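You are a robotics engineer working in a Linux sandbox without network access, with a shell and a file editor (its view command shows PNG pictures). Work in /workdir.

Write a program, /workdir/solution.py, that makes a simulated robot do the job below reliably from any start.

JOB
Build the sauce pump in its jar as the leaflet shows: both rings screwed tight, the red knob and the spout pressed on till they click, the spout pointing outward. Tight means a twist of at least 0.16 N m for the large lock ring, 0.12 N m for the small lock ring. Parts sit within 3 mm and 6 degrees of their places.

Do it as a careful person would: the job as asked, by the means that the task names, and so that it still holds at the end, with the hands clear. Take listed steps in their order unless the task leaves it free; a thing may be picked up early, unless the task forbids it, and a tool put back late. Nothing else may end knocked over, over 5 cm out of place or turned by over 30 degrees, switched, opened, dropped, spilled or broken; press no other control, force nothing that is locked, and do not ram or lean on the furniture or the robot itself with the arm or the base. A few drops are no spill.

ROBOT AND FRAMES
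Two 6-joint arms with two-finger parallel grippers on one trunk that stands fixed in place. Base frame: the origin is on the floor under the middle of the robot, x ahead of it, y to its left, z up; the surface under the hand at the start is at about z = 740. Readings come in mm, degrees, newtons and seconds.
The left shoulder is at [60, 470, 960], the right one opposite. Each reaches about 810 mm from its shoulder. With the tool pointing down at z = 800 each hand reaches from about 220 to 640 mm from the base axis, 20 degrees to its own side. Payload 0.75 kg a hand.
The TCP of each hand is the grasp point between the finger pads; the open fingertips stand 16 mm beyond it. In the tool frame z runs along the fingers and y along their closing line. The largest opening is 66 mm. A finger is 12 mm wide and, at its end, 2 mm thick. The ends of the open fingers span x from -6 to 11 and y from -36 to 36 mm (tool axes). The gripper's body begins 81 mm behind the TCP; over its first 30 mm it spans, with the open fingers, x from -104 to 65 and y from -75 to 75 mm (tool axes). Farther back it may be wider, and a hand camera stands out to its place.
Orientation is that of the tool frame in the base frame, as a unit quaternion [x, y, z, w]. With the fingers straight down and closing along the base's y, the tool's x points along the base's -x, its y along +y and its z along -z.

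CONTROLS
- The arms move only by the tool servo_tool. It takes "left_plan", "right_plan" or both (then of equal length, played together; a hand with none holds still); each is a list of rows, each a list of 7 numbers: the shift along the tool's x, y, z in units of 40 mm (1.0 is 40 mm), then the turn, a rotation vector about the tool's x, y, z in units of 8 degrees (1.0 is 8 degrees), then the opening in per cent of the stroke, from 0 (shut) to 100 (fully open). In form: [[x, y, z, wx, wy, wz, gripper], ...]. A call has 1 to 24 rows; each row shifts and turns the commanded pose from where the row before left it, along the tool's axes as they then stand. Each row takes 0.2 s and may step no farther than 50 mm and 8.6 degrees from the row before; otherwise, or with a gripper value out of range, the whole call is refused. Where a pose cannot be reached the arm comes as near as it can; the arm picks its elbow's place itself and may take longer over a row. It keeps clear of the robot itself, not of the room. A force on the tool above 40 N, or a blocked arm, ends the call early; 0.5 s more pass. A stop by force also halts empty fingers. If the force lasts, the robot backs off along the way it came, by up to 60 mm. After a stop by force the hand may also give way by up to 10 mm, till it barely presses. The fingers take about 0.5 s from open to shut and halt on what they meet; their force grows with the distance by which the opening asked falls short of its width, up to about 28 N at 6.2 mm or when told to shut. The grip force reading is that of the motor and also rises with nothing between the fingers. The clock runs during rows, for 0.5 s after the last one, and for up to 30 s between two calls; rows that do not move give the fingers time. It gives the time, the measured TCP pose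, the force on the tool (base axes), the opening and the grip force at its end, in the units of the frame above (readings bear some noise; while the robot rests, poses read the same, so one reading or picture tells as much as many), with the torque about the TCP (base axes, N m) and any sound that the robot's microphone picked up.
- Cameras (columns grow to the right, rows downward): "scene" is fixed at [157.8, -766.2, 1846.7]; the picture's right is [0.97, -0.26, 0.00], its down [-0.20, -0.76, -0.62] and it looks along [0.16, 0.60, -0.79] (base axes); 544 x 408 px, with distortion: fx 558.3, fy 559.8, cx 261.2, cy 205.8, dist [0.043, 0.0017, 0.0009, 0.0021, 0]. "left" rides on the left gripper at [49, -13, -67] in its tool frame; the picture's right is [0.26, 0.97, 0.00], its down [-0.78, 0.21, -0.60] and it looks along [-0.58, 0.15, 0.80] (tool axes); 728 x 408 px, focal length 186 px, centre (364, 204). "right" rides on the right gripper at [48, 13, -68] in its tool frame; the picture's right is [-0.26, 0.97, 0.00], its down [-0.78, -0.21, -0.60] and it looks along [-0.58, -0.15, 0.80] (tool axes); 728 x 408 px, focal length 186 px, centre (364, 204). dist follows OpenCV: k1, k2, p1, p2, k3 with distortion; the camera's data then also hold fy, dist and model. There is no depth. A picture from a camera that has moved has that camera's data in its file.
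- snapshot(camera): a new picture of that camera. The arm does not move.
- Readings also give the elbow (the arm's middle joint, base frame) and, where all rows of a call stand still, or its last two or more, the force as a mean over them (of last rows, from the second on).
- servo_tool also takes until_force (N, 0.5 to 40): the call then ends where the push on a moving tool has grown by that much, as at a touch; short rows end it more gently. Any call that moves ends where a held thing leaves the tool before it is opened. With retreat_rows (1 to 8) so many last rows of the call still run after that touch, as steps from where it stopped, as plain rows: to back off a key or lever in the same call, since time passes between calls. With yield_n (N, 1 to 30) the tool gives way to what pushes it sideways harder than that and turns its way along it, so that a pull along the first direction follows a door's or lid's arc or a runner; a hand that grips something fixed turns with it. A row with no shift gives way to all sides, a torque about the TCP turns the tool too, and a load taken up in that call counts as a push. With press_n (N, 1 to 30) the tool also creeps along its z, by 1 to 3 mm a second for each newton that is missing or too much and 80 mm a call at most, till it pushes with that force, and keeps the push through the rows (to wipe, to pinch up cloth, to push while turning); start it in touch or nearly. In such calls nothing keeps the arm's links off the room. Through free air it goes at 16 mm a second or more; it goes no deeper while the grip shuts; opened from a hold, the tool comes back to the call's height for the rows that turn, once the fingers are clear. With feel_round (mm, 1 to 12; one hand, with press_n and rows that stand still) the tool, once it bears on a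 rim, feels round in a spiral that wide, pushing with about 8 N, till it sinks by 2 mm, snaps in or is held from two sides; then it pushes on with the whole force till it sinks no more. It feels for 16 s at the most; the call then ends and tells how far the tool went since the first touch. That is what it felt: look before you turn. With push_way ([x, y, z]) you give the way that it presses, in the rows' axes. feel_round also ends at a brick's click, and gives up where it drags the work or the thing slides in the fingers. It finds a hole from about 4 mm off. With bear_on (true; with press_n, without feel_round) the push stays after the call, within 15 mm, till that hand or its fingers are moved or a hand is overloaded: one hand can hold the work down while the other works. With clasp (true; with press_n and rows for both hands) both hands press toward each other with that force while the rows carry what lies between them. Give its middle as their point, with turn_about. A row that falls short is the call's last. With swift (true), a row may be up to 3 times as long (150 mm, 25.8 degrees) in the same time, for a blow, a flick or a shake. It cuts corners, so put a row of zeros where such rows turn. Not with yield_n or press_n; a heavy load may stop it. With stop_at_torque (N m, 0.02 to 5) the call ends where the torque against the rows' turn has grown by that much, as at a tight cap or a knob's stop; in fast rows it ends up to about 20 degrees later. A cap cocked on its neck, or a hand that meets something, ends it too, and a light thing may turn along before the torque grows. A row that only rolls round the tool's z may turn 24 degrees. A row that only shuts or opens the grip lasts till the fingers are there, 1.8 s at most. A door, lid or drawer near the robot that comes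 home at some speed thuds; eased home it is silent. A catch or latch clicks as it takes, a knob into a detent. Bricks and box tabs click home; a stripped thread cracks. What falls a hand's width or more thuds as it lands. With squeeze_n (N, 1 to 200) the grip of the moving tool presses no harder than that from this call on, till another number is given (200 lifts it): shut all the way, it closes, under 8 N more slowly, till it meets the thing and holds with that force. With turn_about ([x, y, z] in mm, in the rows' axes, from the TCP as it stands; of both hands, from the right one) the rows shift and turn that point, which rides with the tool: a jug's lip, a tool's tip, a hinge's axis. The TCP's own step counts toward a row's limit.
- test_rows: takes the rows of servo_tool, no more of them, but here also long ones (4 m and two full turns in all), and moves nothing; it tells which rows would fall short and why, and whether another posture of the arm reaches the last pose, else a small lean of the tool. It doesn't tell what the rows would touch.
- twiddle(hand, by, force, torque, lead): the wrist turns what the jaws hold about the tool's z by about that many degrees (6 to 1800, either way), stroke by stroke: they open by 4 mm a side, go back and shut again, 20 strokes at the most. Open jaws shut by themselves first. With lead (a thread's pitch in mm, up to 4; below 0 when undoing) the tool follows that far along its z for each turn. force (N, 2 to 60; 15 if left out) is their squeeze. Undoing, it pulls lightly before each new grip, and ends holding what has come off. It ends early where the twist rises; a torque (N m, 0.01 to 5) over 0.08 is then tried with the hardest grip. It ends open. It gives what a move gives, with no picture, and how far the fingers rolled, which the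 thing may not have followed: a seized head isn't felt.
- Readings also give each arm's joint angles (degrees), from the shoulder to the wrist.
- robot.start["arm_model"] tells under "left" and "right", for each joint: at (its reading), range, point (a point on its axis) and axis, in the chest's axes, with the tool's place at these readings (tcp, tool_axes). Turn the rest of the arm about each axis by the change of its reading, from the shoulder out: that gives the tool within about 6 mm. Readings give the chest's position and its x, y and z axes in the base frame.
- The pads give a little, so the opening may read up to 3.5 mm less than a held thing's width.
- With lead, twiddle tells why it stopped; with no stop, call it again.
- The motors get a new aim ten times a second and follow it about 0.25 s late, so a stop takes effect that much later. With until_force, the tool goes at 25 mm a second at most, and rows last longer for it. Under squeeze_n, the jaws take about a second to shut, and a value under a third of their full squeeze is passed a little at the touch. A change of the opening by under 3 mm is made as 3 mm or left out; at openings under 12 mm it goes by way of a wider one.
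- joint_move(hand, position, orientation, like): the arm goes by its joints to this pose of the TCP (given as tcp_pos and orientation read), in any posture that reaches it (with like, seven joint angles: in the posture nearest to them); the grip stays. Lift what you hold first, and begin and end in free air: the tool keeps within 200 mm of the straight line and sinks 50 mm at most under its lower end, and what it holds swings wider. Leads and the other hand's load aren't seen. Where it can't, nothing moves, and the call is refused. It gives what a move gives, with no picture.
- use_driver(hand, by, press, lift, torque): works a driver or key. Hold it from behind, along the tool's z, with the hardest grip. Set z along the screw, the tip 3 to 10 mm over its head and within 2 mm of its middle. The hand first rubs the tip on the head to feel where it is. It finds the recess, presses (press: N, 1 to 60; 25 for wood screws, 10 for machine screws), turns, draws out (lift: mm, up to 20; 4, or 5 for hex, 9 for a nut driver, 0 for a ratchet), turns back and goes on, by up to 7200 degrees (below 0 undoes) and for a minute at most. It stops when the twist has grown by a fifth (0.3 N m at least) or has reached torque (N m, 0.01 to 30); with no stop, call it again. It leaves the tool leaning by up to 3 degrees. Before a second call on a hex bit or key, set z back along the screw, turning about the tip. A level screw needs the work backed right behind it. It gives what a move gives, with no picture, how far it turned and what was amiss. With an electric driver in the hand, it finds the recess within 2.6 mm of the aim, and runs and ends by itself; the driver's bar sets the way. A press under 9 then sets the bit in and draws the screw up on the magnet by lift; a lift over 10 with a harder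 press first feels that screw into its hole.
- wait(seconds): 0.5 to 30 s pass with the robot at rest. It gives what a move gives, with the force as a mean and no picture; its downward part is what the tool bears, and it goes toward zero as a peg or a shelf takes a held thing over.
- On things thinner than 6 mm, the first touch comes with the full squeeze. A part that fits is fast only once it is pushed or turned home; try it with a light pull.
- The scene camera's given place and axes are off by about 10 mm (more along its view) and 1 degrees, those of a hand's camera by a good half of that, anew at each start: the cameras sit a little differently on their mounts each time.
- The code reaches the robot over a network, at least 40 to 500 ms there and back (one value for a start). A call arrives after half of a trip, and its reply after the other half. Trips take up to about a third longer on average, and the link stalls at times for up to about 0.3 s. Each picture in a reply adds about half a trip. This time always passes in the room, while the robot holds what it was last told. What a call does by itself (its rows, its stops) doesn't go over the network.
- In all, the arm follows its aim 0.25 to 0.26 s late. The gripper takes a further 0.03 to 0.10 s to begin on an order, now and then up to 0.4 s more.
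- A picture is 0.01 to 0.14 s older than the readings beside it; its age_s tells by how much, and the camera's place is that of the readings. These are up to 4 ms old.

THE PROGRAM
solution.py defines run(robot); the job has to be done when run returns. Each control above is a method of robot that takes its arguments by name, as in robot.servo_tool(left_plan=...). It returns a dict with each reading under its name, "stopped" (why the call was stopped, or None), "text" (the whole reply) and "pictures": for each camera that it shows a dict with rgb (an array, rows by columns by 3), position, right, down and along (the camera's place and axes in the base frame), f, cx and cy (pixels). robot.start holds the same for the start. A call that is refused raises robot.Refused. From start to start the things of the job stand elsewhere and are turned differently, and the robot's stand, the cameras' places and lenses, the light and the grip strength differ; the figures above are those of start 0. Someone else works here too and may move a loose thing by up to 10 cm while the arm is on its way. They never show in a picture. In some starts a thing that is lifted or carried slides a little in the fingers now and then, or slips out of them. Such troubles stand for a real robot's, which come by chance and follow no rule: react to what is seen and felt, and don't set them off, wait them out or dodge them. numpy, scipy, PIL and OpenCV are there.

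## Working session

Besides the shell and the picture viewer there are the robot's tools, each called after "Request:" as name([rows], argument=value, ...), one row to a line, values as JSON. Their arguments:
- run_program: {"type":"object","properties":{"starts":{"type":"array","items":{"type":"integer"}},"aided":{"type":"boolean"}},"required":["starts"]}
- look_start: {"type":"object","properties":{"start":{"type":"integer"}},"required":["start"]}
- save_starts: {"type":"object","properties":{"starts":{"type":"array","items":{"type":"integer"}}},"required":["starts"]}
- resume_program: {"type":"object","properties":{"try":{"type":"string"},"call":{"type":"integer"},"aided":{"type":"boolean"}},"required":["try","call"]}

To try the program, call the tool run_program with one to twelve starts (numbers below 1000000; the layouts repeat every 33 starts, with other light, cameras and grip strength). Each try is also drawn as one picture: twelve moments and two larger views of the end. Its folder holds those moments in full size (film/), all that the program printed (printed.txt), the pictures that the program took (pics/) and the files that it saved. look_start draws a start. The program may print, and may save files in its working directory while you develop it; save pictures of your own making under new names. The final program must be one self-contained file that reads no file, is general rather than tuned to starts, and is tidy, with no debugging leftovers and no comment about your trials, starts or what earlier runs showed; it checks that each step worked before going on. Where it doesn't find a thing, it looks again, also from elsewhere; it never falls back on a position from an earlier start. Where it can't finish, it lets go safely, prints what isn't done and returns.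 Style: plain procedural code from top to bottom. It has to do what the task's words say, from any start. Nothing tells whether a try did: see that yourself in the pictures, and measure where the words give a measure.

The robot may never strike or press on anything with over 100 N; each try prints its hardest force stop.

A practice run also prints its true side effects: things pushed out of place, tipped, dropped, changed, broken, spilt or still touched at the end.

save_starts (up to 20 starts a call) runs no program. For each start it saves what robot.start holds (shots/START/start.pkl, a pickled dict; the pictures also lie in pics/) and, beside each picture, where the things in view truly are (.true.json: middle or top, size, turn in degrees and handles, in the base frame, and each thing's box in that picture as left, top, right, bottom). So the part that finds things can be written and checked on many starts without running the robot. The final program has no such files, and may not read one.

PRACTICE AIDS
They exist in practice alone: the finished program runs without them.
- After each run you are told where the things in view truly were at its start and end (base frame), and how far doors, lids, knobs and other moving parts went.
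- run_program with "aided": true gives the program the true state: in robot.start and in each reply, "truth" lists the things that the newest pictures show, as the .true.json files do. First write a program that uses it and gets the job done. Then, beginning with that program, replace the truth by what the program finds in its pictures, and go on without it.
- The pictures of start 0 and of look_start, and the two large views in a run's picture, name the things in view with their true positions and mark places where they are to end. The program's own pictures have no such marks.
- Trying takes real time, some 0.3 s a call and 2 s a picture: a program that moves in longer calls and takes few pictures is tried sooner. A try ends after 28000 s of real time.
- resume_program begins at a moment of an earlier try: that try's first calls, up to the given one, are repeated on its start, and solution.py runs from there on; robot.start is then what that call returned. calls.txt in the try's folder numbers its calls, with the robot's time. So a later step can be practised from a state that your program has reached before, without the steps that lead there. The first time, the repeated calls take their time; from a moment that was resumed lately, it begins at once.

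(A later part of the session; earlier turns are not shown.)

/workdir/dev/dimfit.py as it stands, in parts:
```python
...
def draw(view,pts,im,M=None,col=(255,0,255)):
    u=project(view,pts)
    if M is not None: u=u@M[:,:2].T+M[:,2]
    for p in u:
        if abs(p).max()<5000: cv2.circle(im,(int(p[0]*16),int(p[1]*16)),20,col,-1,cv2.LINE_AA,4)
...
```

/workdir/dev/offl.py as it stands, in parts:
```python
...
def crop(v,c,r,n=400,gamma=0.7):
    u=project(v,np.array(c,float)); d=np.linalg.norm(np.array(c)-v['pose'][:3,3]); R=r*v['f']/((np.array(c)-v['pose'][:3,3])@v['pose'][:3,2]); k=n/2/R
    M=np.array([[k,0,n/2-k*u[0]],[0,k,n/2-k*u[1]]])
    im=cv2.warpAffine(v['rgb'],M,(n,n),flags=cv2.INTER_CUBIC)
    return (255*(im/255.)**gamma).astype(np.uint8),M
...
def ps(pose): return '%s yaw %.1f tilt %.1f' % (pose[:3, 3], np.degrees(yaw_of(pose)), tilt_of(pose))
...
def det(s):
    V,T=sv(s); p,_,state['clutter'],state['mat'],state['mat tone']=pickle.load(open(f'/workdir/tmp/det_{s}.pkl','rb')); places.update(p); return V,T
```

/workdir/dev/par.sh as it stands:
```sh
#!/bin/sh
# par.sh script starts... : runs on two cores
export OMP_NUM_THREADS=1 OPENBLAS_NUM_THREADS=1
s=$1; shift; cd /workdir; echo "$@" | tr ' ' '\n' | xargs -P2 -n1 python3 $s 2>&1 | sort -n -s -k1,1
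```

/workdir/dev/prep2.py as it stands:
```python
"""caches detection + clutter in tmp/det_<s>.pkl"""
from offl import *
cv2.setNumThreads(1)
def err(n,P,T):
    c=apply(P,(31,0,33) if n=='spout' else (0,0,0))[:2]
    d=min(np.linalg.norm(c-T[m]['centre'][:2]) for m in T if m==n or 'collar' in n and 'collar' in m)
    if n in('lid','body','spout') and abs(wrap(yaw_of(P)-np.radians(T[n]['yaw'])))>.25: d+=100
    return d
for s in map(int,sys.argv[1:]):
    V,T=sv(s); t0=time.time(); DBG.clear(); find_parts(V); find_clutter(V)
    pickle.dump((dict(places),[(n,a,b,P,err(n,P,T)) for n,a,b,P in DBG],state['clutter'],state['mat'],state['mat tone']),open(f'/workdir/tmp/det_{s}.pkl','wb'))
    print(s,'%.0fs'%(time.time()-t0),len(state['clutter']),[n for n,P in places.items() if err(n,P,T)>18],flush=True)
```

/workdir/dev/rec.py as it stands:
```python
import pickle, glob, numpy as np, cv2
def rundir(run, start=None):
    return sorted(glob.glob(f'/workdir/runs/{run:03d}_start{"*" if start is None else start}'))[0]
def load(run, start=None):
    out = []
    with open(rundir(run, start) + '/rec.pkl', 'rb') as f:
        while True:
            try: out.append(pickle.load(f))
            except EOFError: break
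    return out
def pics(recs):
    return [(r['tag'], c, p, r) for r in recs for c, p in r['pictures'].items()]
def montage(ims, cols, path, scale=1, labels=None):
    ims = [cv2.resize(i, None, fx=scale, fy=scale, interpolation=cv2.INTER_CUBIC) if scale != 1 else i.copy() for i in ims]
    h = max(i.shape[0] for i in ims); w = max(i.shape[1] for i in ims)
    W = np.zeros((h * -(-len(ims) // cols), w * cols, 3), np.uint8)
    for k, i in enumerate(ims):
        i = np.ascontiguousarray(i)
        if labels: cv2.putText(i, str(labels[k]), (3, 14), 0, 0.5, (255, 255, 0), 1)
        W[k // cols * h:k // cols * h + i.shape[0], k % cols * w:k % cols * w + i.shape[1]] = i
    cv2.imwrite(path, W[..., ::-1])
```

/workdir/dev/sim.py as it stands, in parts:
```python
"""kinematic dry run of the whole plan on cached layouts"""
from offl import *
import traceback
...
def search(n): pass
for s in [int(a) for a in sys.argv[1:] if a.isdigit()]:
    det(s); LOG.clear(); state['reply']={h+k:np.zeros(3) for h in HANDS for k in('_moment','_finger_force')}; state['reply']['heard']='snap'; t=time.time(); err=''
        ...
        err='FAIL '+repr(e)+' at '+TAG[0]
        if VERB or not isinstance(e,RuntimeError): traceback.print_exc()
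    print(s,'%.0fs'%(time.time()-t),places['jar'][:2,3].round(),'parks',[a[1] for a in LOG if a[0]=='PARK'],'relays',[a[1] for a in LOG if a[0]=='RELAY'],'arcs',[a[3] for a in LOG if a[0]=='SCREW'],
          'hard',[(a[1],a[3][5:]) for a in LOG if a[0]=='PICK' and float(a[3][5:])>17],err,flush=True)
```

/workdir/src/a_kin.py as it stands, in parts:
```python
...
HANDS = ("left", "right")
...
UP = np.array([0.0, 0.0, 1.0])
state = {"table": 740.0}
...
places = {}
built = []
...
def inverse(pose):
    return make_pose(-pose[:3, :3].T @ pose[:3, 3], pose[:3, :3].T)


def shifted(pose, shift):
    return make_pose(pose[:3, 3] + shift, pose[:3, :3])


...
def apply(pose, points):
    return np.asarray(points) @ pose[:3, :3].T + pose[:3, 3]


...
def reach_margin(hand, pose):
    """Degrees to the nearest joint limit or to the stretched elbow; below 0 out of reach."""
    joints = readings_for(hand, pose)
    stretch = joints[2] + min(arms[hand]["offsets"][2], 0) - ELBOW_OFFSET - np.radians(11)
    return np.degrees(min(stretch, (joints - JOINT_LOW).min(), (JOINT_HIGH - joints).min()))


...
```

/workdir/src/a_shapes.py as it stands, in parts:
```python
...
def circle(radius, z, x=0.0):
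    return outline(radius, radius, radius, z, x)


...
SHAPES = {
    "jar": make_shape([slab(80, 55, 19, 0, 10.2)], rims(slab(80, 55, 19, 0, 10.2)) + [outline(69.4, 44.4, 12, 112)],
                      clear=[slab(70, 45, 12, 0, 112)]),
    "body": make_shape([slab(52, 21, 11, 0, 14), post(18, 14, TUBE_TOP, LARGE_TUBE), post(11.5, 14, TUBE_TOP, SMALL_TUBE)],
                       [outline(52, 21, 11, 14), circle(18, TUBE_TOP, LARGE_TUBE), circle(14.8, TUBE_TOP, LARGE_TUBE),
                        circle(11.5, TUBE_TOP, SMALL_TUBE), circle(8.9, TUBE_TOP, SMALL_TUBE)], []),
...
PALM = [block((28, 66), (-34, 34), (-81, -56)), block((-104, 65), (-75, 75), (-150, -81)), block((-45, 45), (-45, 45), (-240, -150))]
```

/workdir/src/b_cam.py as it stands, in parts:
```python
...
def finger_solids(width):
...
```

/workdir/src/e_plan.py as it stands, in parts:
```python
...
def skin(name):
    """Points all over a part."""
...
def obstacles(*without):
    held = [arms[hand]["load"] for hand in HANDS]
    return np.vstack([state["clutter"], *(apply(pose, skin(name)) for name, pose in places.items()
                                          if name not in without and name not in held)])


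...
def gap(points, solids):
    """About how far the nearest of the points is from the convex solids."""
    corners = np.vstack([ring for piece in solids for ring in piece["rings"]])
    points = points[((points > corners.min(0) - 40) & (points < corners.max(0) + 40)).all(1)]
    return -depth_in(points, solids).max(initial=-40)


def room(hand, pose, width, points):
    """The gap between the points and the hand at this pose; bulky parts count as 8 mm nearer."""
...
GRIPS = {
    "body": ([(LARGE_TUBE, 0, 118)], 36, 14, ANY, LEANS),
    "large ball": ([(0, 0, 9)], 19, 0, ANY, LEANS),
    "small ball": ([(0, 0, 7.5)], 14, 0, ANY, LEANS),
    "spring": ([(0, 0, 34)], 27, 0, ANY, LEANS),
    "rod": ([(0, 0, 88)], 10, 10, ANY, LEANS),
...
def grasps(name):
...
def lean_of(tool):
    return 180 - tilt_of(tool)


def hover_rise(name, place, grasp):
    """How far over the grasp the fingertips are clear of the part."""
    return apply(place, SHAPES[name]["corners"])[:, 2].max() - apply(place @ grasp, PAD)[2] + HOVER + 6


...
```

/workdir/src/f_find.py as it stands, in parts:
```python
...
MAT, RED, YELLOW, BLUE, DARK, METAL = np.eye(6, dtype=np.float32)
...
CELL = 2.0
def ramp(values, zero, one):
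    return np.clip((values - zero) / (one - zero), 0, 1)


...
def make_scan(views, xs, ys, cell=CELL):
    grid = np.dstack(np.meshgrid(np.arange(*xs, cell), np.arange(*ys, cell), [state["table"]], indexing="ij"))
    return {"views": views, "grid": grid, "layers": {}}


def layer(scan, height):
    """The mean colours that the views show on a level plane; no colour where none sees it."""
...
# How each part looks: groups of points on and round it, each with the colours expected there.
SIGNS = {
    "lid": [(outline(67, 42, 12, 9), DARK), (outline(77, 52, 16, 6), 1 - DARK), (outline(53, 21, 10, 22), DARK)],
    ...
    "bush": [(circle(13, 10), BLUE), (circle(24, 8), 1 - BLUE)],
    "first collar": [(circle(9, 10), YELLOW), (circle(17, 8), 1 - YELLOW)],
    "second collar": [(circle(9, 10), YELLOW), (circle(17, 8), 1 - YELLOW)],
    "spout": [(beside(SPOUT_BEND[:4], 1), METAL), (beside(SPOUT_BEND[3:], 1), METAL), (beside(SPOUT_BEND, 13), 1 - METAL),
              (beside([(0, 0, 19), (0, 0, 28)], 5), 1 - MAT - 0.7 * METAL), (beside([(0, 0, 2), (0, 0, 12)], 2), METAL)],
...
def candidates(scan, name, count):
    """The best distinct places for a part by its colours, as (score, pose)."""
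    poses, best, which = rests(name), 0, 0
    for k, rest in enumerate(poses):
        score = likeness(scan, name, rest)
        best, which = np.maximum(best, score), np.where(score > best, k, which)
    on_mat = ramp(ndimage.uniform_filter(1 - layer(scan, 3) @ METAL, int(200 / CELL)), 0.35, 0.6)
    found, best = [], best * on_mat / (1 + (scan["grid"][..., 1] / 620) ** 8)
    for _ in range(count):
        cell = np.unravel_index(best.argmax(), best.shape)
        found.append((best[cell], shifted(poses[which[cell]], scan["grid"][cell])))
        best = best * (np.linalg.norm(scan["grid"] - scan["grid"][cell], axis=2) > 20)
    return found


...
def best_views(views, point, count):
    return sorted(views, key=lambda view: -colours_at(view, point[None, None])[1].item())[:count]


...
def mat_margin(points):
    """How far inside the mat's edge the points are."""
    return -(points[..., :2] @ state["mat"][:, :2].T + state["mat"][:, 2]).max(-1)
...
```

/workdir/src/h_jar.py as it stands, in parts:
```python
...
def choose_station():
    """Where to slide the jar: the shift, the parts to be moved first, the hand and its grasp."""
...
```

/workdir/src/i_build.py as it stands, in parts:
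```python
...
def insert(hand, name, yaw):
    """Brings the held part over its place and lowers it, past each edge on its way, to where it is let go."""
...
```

```bash
cd /workdir && sed -i 's#^from offl import \*#exec(open("/workdir/dev/offl.py").read())#' dev/sim.py && python3 dev/sim.py 102 -v; cat tmp/prep2.txt | awk '{printf "%s | ", $0}'
```

```text
STATION [342.   136.   741.25] ['lid', 'spout'] left
PICK lid left cost 6.0 [323.93 263.17 767.63] yaw 91.1 tilt 180.0
PARK lid [570. 450. 740.] yaw -30.0 tilt 0.0
STATION [342.   136.   741.25] ['spout'] left
PICK spout left cost 6.9 [393.97 112.38 760.89] yaw -5.1 tilt 168.8
PARK spout [462.6  387.95 756.  ] yaw -60.0 tilt 101.0
STATION [342.   136.   741.25] [] left
SLIDE left [-185.05  107.46   -0.  ] [488.19  52.12 846.39] yaw 75.6 tilt 165.0
PICK body left cost 4.7 [506.74 240.17 869.  ] yaw 108.5 tilt 180.0
PICK large ball right cost 11.4 [ 569.02 -172.3   760.36] yaw 180.0 tilt 150.0
PICK small ball left cost 14.1 [286.05  21.39 766.13] yaw 15.0 tilt 150.0
PICK spring left cost 6.4 [620.   338.28 786.08] yaw 165.0 tilt 180.0
PICK rod left cost 4.0 [432.49 241.98 839.56] yaw 150.0 tilt 180.0
PICK lid left cost 9.6 [570.79 449.54 768.64] yaw -30.0 tilt 165.0
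PICK bush left cost 8.1 [349.33 393.51 769.28] yaw 165.0 tilt 180.0
PICK large ring right cost 8.2 [ 430.67 -249.9   766.15] yaw 150.0 tilt 150.0
SCREW large ring left 320
PICK small ring left cost 9.2 [378.23 -78.28 759.49] yaw 150.0 tilt 150.0
SCREW small ring left 240
PICK first collar right cost 8.5 [373.49 -19.95 759.63] yaw -90.0 tilt 150.0
PICK second collar right cost 10.8 [300.05  20.38 759.43] yaw -105.0 tilt 150.0
PICK spout left cost 12.1 [437.26 373.32 761.03] yaw -150.0 tilt 139.0
PRESS SPOUT left 4.919854904550297 [351.53 173.09 916.25] yaw -104.4 tilt 180.0
PICK knob right cost 7.5 [ 336.08 -269.06  760.52] yaw 135.0 tilt 150.0
102 24s [342. 136.] parks ['lid', 'spout'] relays [] arcs [320, 240] hard [] 
99 24s 10397 [] | 100 24s 8837 [] | 101 24s 7864 [] | 102 23s 11784 [] | 103 25s 13013 [] | 104 24s 12165 [] | 105 23s 11394 [] | 106 24s 10723 [] | 107 25s 10795 [] | 108 24s 9119 [] | 109 23s 10789 [] | 110 26s 12813 ['spout'] | 111 23s 11086 [] | 112 23s 11513 [] | 113 24s 11458 [] | 114 24s 10940 [] | 115 23s 12489 [] | 116 22s 8382 [] | 117 23s 7603 [] | 118 23s 11553 [] | 119 23s 11423 [] | 120 22s 11658 [] | 121 24s 13968 [] | 122 22s 8153 [] | 123 23s 11816 [] | 124 23s 10966 [] | 125 23s 12163 [] | 126 23s 10584 ['second collar'] | 127 23s 12049 [] | 128 22s 12148 [] | 129 23s 11927 [] | 130 22s 10827 [] | 131 23s 11696 [] | 
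```

```bash
cd /workdir && cat > dev/t33.py <<'E'
from offl import *
for s,n in ((110,'spout'),(126,'collar')):
    V,T=det(s); D=pickle.load(open(f'/workdir/tmp/det_{s}.pkl','rb'))[1]
    for m,a,b,P,e in D:
        if n in m: print(s,m,round(a,2),round(b,2),ps(P),round(e))
    print([t['centre'] for k,t in T.items() if n in k], ps(places['drying block']))
c=np.array(T['first collar']['centre'],float); c2=np.array(T['second collar']['centre'],float)
montage([crop(v,x,45,260)[0] for x in (c,c2) for v in best_views(V,x,6)],6,'/workdir/tmp/o.png')
E
python3 dev/t33.py; dev/par.sh dev/sim.py $(seq 99 131) | cut -c1-260
```

```text
110 spout 0.6 0.17 [ 717.38 -158.76  743.41] yaw -117.1 tilt 32.6 329
110 spout 0.52 0.13 [ 717.51 -187.47  745.01] yaw -92.1 tilt 38.3 336
110 spout 0.52 0.17 [ 764.99 -204.41  757.23] yaw 72.4 tilt 98.5 374
110 spout 0.49 0.14 [ 712.83 -145.95  749.01] yaw 91.1 tilt 33.1 397
110 spout 0.48 0.18 [ 781.33 -212.4   758.84] yaw 90.4 tilt 96.2 370
[[510.0, -309.0, 758.0]] [ 521.18 -250.21  740.78] yaw 94.9 tilt 0.0
126 first collar 0.96 0.65 [ 407.89 -117.36  740.8 ] yaw 0.0 tilt 0.0 5
126 first collar 0.8 0.21 [530.57 362.59 740.79] yaw -0.0 tilt 0.0 491
126 second collar 0.8 0.21 [530.57 362.59 740.79] yaw -0.0 tilt 0.0 491
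126 second collar 0.47 0.3 [395.77 607.02 740.66] yaw 0.0 tilt 0.0 728
[[619.0, -120.0, 745.0], [405.0, -121.0, 745.0]] [ 607.84 -266.09  741.21] yaw 90.3 tilt 0.0
99 10s [327.  61.] parks [] relays [] arcs [320, 230] hard [] 
100 53s [354. 100.] parks ['small ring', 'small ball'] relays ['spout'] arcs [320, 250] hard [] FAIL RuntimeError('the spout is out of reach') at put second collar
101 5s [ 420. -279.] parks ['first collar', 'large ball'] relays [] arcs [] hard [] FAIL RuntimeError('the way for the jar cannot be cleared') at park large ball
102 23s [342. 136.] parks ['lid', 'spout'] relays [] arcs [320, 240] hard [] 
103 40s [330. -44.] parks ['first collar'] relays ['spout'] arcs [320, 150] hard [] FAIL RuntimeError('the spout is out of reach') at put second collar
104 37s [330. -32.] parks ['knob', 'second collar'] relays ['spout'] arcs [320, 260] hard [] FAIL RuntimeError('the spout is out of reach') at put second collar
105 28s [354.  64.] parks ['lid', 'first collar', 'second collar'] relays ['spout'] arcs [320, 190] hard [] FAIL RuntimeError('the spout is out of reach') at put second collar
106 25s [354.   4.] parks ['second collar', 'small ball', 'spout'] relays ['spout'] arcs [320, 270] hard [] 
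107 22s [270.  52.] parks ['bush', 'spout'] relays ['spout'] arcs [320, 140] hard [] 
108 28s [330. 100.] parks ['lid', 'small ring', 'large ball', 'small ball', 'lid', 'spout'] relays ['lid', 'spout'] arcs [320, 150] hard [] 
109 16s [342. -56.] parks ['large ball'] relays [] arcs [320, 250] hard [] 
110 46s [318.  52.] parks ['lid', 'knob'] relays ['spout'] arcs [320, 140] hard [] FAIL RuntimeError('the spout is out of reach') at put second collar
111 25s [354. -68.] parks ['knob', 'bush', 'large ball'] relays ['lid'] arcs [] hard [] FAIL RuntimeError('the lid is out of reach') at put rod
112 17s [330. -32.] parks ['knob'] relays [] arcs [320, 260] hard [('spout', '18.8')] 
113 6s [521. -38.] parks ['large ball'] relays [] arcs [] hard [] FAIL RuntimeError('the way for the jar cannot be cleared') at park large ball
114 30s [330.   4.] parks ['knob', 'second collar', 'large ball', 'spout'] relays ['spout'] arcs [320, 270] hard [] 
115 22s [ 330. -104.] parks ['first collar', 'lid'] relays ['lid'] arcs [320, 150] hard [] 
116 46s [318. 100.] parks ['large ball'] relays ['spout'] arcs [320, 210] hard [] FAIL RuntimeError('the spout is out of reach') at put second collar
117 5s [551.  25.] parks ['knob', 'small ring'] relays [] arcs [] hard [] FAIL RuntimeError('the way for the jar cannot be cleared') at park small ring
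118 34s [330.   4.] parks ['body', 'bush', 'second collar', 'lid'] relays ['lid', 'first collar'] arcs [320, 260] hard [] FAIL RuntimeError('the first collar is out of reach') at screw small ring
119 17s [354. -56.] parks ['first collar', 'spout'] relays [] arcs [320, 220] hard [] 
120 37s [378. -68.] parks ['second collar'] relays ['spout'] arcs [320, 150] hard [] FAIL RuntimeError('the spout is out of reach') at put second collar
121 27s [306. -44.] parks ['large ring', 'spring', 'small ball'] relays [] arcs [320, 220] hard [] 
122 18s [354.  76.] parks ['knob', 'small ball', 'spout'] relays ['spout'] arcs [320, 170] hard [] 
123 13s [342.  88.] parks ['lid'] relays ['large ball'] arcs [] hard [] FAIL RuntimeError('the large ball is out of reach') at put body
124 21s [378.   4.] parks ['second collar', 'small ball'] relays [] arcs [320, 260] hard [] 
125 27s [294.   4.] parks ['bush', 'large ring'] relays [] arcs [320, 260] hard [] 
126 6s [529. -78.] parks ['knob', 'first collar'] relays [] arcs [] hard [] FAIL RuntimeError('the way for the jar cannot be cleared') at park first collar
127 23s [330.  -8.] parks ['second collar', 'spring', 'spout'] relays ['spout'] arcs [320, 270] hard [('spout', '21.9')] 
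128 9s [ 577. -120.] parks ['knob', 'second collar'] relays [] arcs [] hard [] FAIL RuntimeError('the way for the jar cannot be cleared') at park second collar
129 23s [306. -56.] parks ['body', 'large ring'] relays [] arcs [320, 160] hard [] 
130 16s [378.  88.] parks ['lid', 'knob', 'second collar'] relays [] arcs [320, 150] hard [] 
131 12s [330. -68.] parks [] relays [] arcs [320, 140] hard [('spout', '17.4')] 
```

View /workdir/tmp/o.png

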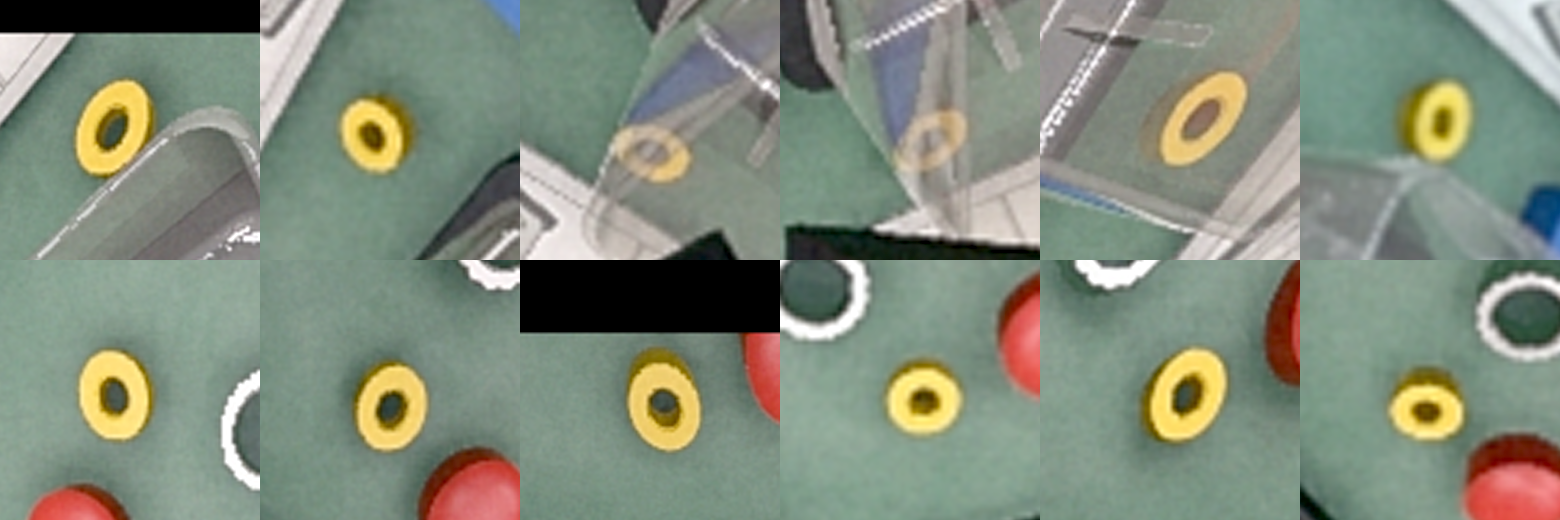

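```bash
cd /workdir && python3 - <<'E'
f=open('src/f_find.py').read()
f=f.replace('''    on_mat = ramp(ndimage.uniform_filter(1 - layer(scan, 3) @ METAL, int(200 / CELL)), 0.35, 0.6)
''','''    span = np.ptp(SHAPES[name]["corners"][:, 0]) + 50
    on_mat = ramp(ndimage.uniform_filter(layer(scan, 3) @ (MAT + BLUE), int(span / CELL)), 0.1, 0.3)
''')
f=f.replace('''    "first collar": [(circle(9, 10), YELLOW), (circle(17, 8), 1 - YELLOW)],
    "second collar": [(circle(9, 10), YELLOW), (circle(17, 8), 1 - YELLOW)],
''','''    "first collar": COLLAR_SIGNS,
    "second collar": COLLAR_SIGNS,
''')
f=f.replace('''SIGNS = {''','''COLLAR_SIGNS = [(circle(9, 10), YELLOW), (circle(17, 8), 1 - YELLOW), (circle(2, 10), 1 - 0.8 * YELLOW)]
SIGNS = {''')
open('src/f_find.py','w').write(f)
s=open('dev/sim.py').read()
s=s.replace('''        if VERB or not''','''        draw(s)
        if VERB or not''').replace('''for s in [int(a)''','''def draw(s):
    im=np.full((330,620,3),255,np.uint8); f=lambda p:np.column_stack([310-p[:,1]/2,330-(p[:,0]-160)/2]).astype(int)
    def dots(p,c):
        q=f(p); q=q[(q>=0).all(1)&(q<[620,330]).all(1)]; im[q[:,1],q[:,0]]=c
    dots(state['clutter'],(150,150,150)); g=make_scan([],(160,820),(-620,620),2)['grid'].reshape(-1,3); dots(g[abs(mat_margin(g))<1.2],(0,160,0))
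    for n,P in places.items():
        dots(apply(P,skin(n)),(255,0,0) if n=='jar' else (0,0,255) if 'block' in n else (0,0,0))
        if n not in built: cv2.putText(im,''.join(w[:2] for w in n.split()),tuple(f(P[None,:3,3])[0]+[6,-6]),0,.35,(160,0,160),1)
    cv2.imwrite(f'/workdir/tmp/sim_{s}.png',im[...,::-1]); pickle.dump((dict(places),list(built)),open(f'/workdir/tmp/sim_{s}.pkl','wb'))
for s in [int(a)''')
open('dev/sim.py','w').write(s)
E
dev/par.sh dev/prep2.py 110 126; dev/par.sh dev/sim.py 100 101 103 104 105 111 113 117 118 120 123 128 | cut -c1-60; python3 -c "
import sys; sys.path.insert(0,'dev')
from rec import *
S=[100,101,103,104,105,111,113,117,118,120,123,128]
montage([cv2.imread(f'tmp/sim_{s}.png')[...,::-1] for s in S],3,'tmp/o.png',labels=S)"
```

```text
110 22s 12813 ['spout']
126 22s 10658 []
100 50s [354. 100.] parks ['small ring', 'small ball'] relay
101 5s [ 420. -279.] parks ['first collar', 'large ball'] re
103 37s [330. -44.] parks ['first collar'] relays ['spout'] 
104 35s [330. -32.] parks ['knob', 'second collar'] relays [
105 30s [354.  64.] parks ['lid', 'first collar', 'second co
111 25s [354. -68.] parks ['knob', 'bush', 'large ball'] rel
113 6s [521. -38.] parks ['large ball'] relays [] arcs [] ha
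117 5s [551.  25.] parks ['knob', 'small ring'] relays [] ar
118 33s [330.   4.] parks ['body', 'bush', 'second collar', 
120 35s [378. -68.] parks ['second collar'] relays ['spout']
123 11s [342.  88.] parks ['lid'] relays ['large ball'] arcs
128 8s [ 577. -120.] parks ['knob', 'second collar'] relays 
```

View /workdir/tmp/o.png

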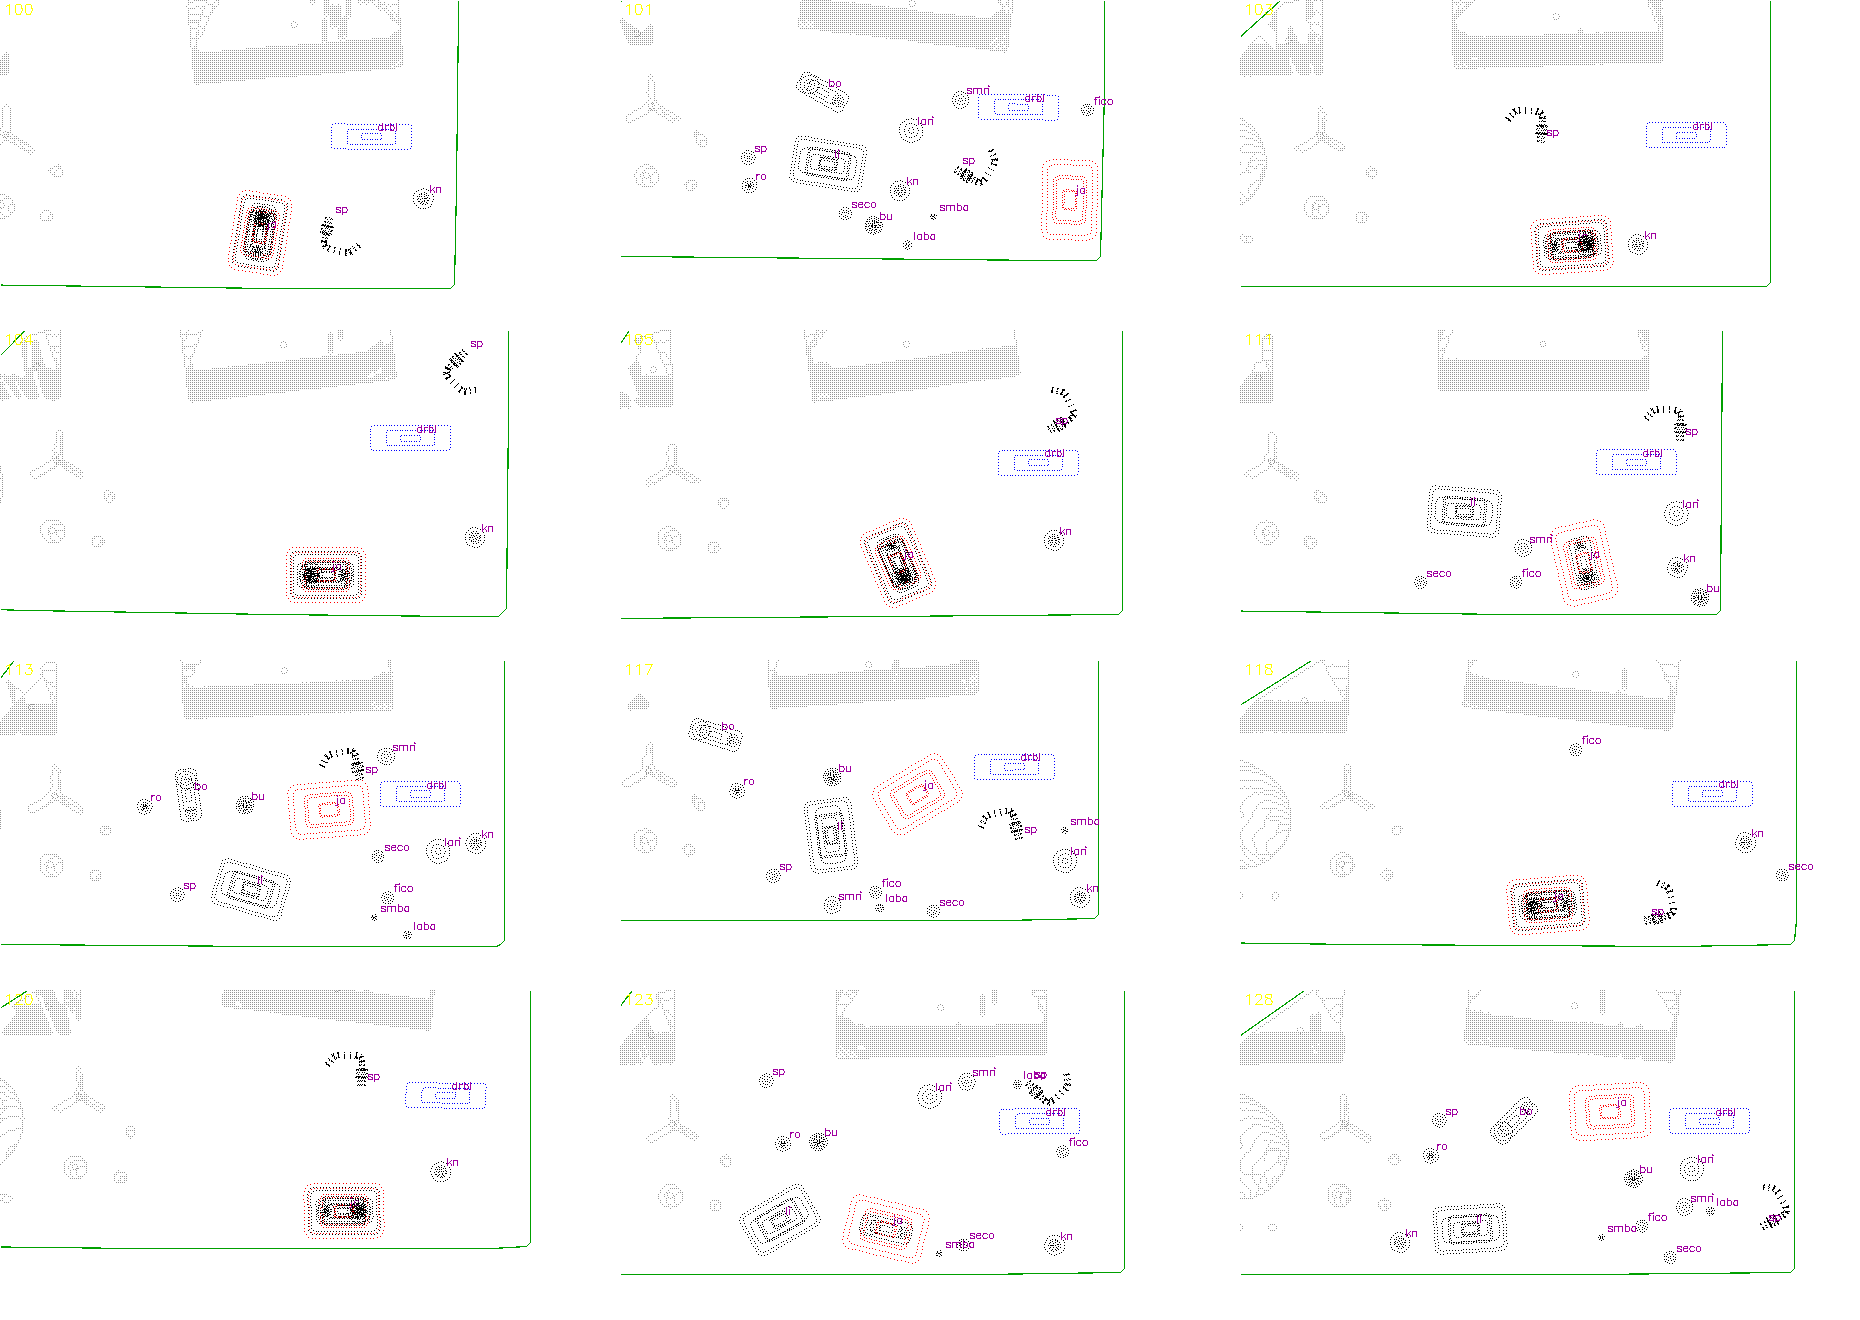

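```bash
cd /workdir && cat > dev/t34.py <<'E'
from offl import *
def diag(s,names):
    det(s); p,b=pickle.load(open(f'/workdir/tmp/sim_{s}.pkl','rb')); places.update(p); built.extend(b)
    if names is None: names=choose_station()[1]
    for name in names:
        place=places[name]; scene=np.vstack([obstacles(name),apply(place,skin(name))]); out=[]
        for hand in HANDS:
            R=[]
            for g in grasps(name):
                t=place@g
                if abs(t[2,1])>.6 or lean_of(t)>60: continue
                m=min(reach_margin(hand,shifted(t,h*UP)) for h in (0,hover_rise(name,place,g)))
                if m<-3: continue
                w=min(GRIPS[name][1]+14,66); loc=apply(inverse(t),scene)
                R.append((min(m-2,min(room(hand,shifted(t,h*UP),w,scene) for h in (0,30))-1.5),m,gap(loc,finger_solids(w)),gap(loc,PALM),lean_of(t),t[2,1]))
            R.sort(reverse=True); out.append((hand[0],sum(r[0]>0 for r in R),np.round(R[0],1) if R else ''))
        print(s,name,place[:2,3].round(),*out)
for s,n in ((100,['spout']),(103,['spout']),(104,['spout']),(105,['spout']),(120,['spout']),(116,['spout']),(111,['lid']),(118,['first collar']),(123,['large ball']),(101,None),(113,None),(117,None),(128,None)): 
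    try: diag(s,n)
    except Exception as e: print(s,e)
E
python3 dev/t34.py; python3 dev/t33.py | head -7
```

```text
100 spout [383. -38.] ('l', np.int64(0), array([-8.8, -1.5, -0.4, 20.6, 49.2,  0.5])) ('r', np.int64(8), array([ 5.6, 16.8,  7.1, 40. , 28. , -0.5]))
103 spout [537.  18.] ('l', np.int64(4), array([ 5.5,  8.3,  7. , 40. , 34.5,  0.5])) ('r', np.int64(2), array([ 3.1,  5.1,  7. , 19.9, 40.9,  0.5]))
104 spout [ 776. -309.] ('l', 0, '') ('r', np.int64(0), array([-2.3, -0.3,  3.4,  9.4, 42.9,  0.5]))
105 spout [ 621. -239.] ('l', 0, '') ('r', np.int64(5), array([ 1.6, 16.8,  3.1, 27.7, 39.2, -0.5]))
120 spout [ 630. -103.] ('l', 0, '') ('r', np.int64(1), array([ 3.2,  6. ,  7. , 12.7, 40.6,  0.5]))
116 [Errno 2] No such file or directory: '/workdir/tmp/sim_116.pkl'
111 lid [457. 171.] ('l', np.int64(35), array([ 3. , 26.3,  4.5, 40. ,  0. , -0. ])) ('r', 0, '')
118 first collar [640. -51.] ('l', 0, '') ('r', np.int64(0), array([-1.1,  3.2,  6.8, 15.2, 48. , -0. ]))
123 large ball [ 631. -175.] ('l', 0, '') ('r', np.int64(0), array([-1.3,  6.4,  0.2, 24.2, 30. , -0. ]))
101 spout [481. -53.] ('l', np.int64(4), array([ 4.5,  6.5,  7.2, 15.3, 32.8, -0.5])) ('r', np.int64(12), array([ 5.9, 16.6,  7.4, 31. , 35.6, -0.5]))
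113 lid [361. 118.] ('l', np.int64(33), array([ 3. , 31. ,  4.5, 40. ,  0. , -0. ])) ('r', np.int64(9), array([ 2. ,  4.5,  3.5, 37.5, 40. ,  0. ]))
117 spout [ 463. -177.] ('l', 0, '') ('r', np.int64(19), array([ 5.8, 11.4,  7.3, 25.8, 11.2,  0. ]))
128 lid [342. 159.] ('l', np.int64(43), array([ 3. , 33. ,  4.5, 40. ,  0. ,  0. ])) ('r', np.int64(8), array([ 2. ,  6.9,  3.5, 36.5, 40. , -0. ]))
110 spout 0.6 0.17 [ 717.38 -158.76  743.41] yaw -117.1 tilt 32.6 329
110 spout 0.52 0.13 [ 717.51 -187.47  745.01] yaw -92.1 tilt 38.3 336
110 spout 0.51 0.16 [ 762.12 -203.94  754.94] yaw 64.4 tilt 98.6 378
110 spout 0.49 0.14 [ 712.83 -145.95  749.01] yaw 91.1 tilt 33.1 397
110 spout 0.48 0.17 [719.58 -75.74 747.66] yaw -34.2 tilt 33.5 409
[[510.0, -309.0, 758.0]] [ 521.18 -250.21  740.78] yaw 94.9 tilt 0.0
126 first collar 0.74 0.65 [ 407.89 -117.36  740.8 ] yaw 0.0 tilt 0.0 5
```

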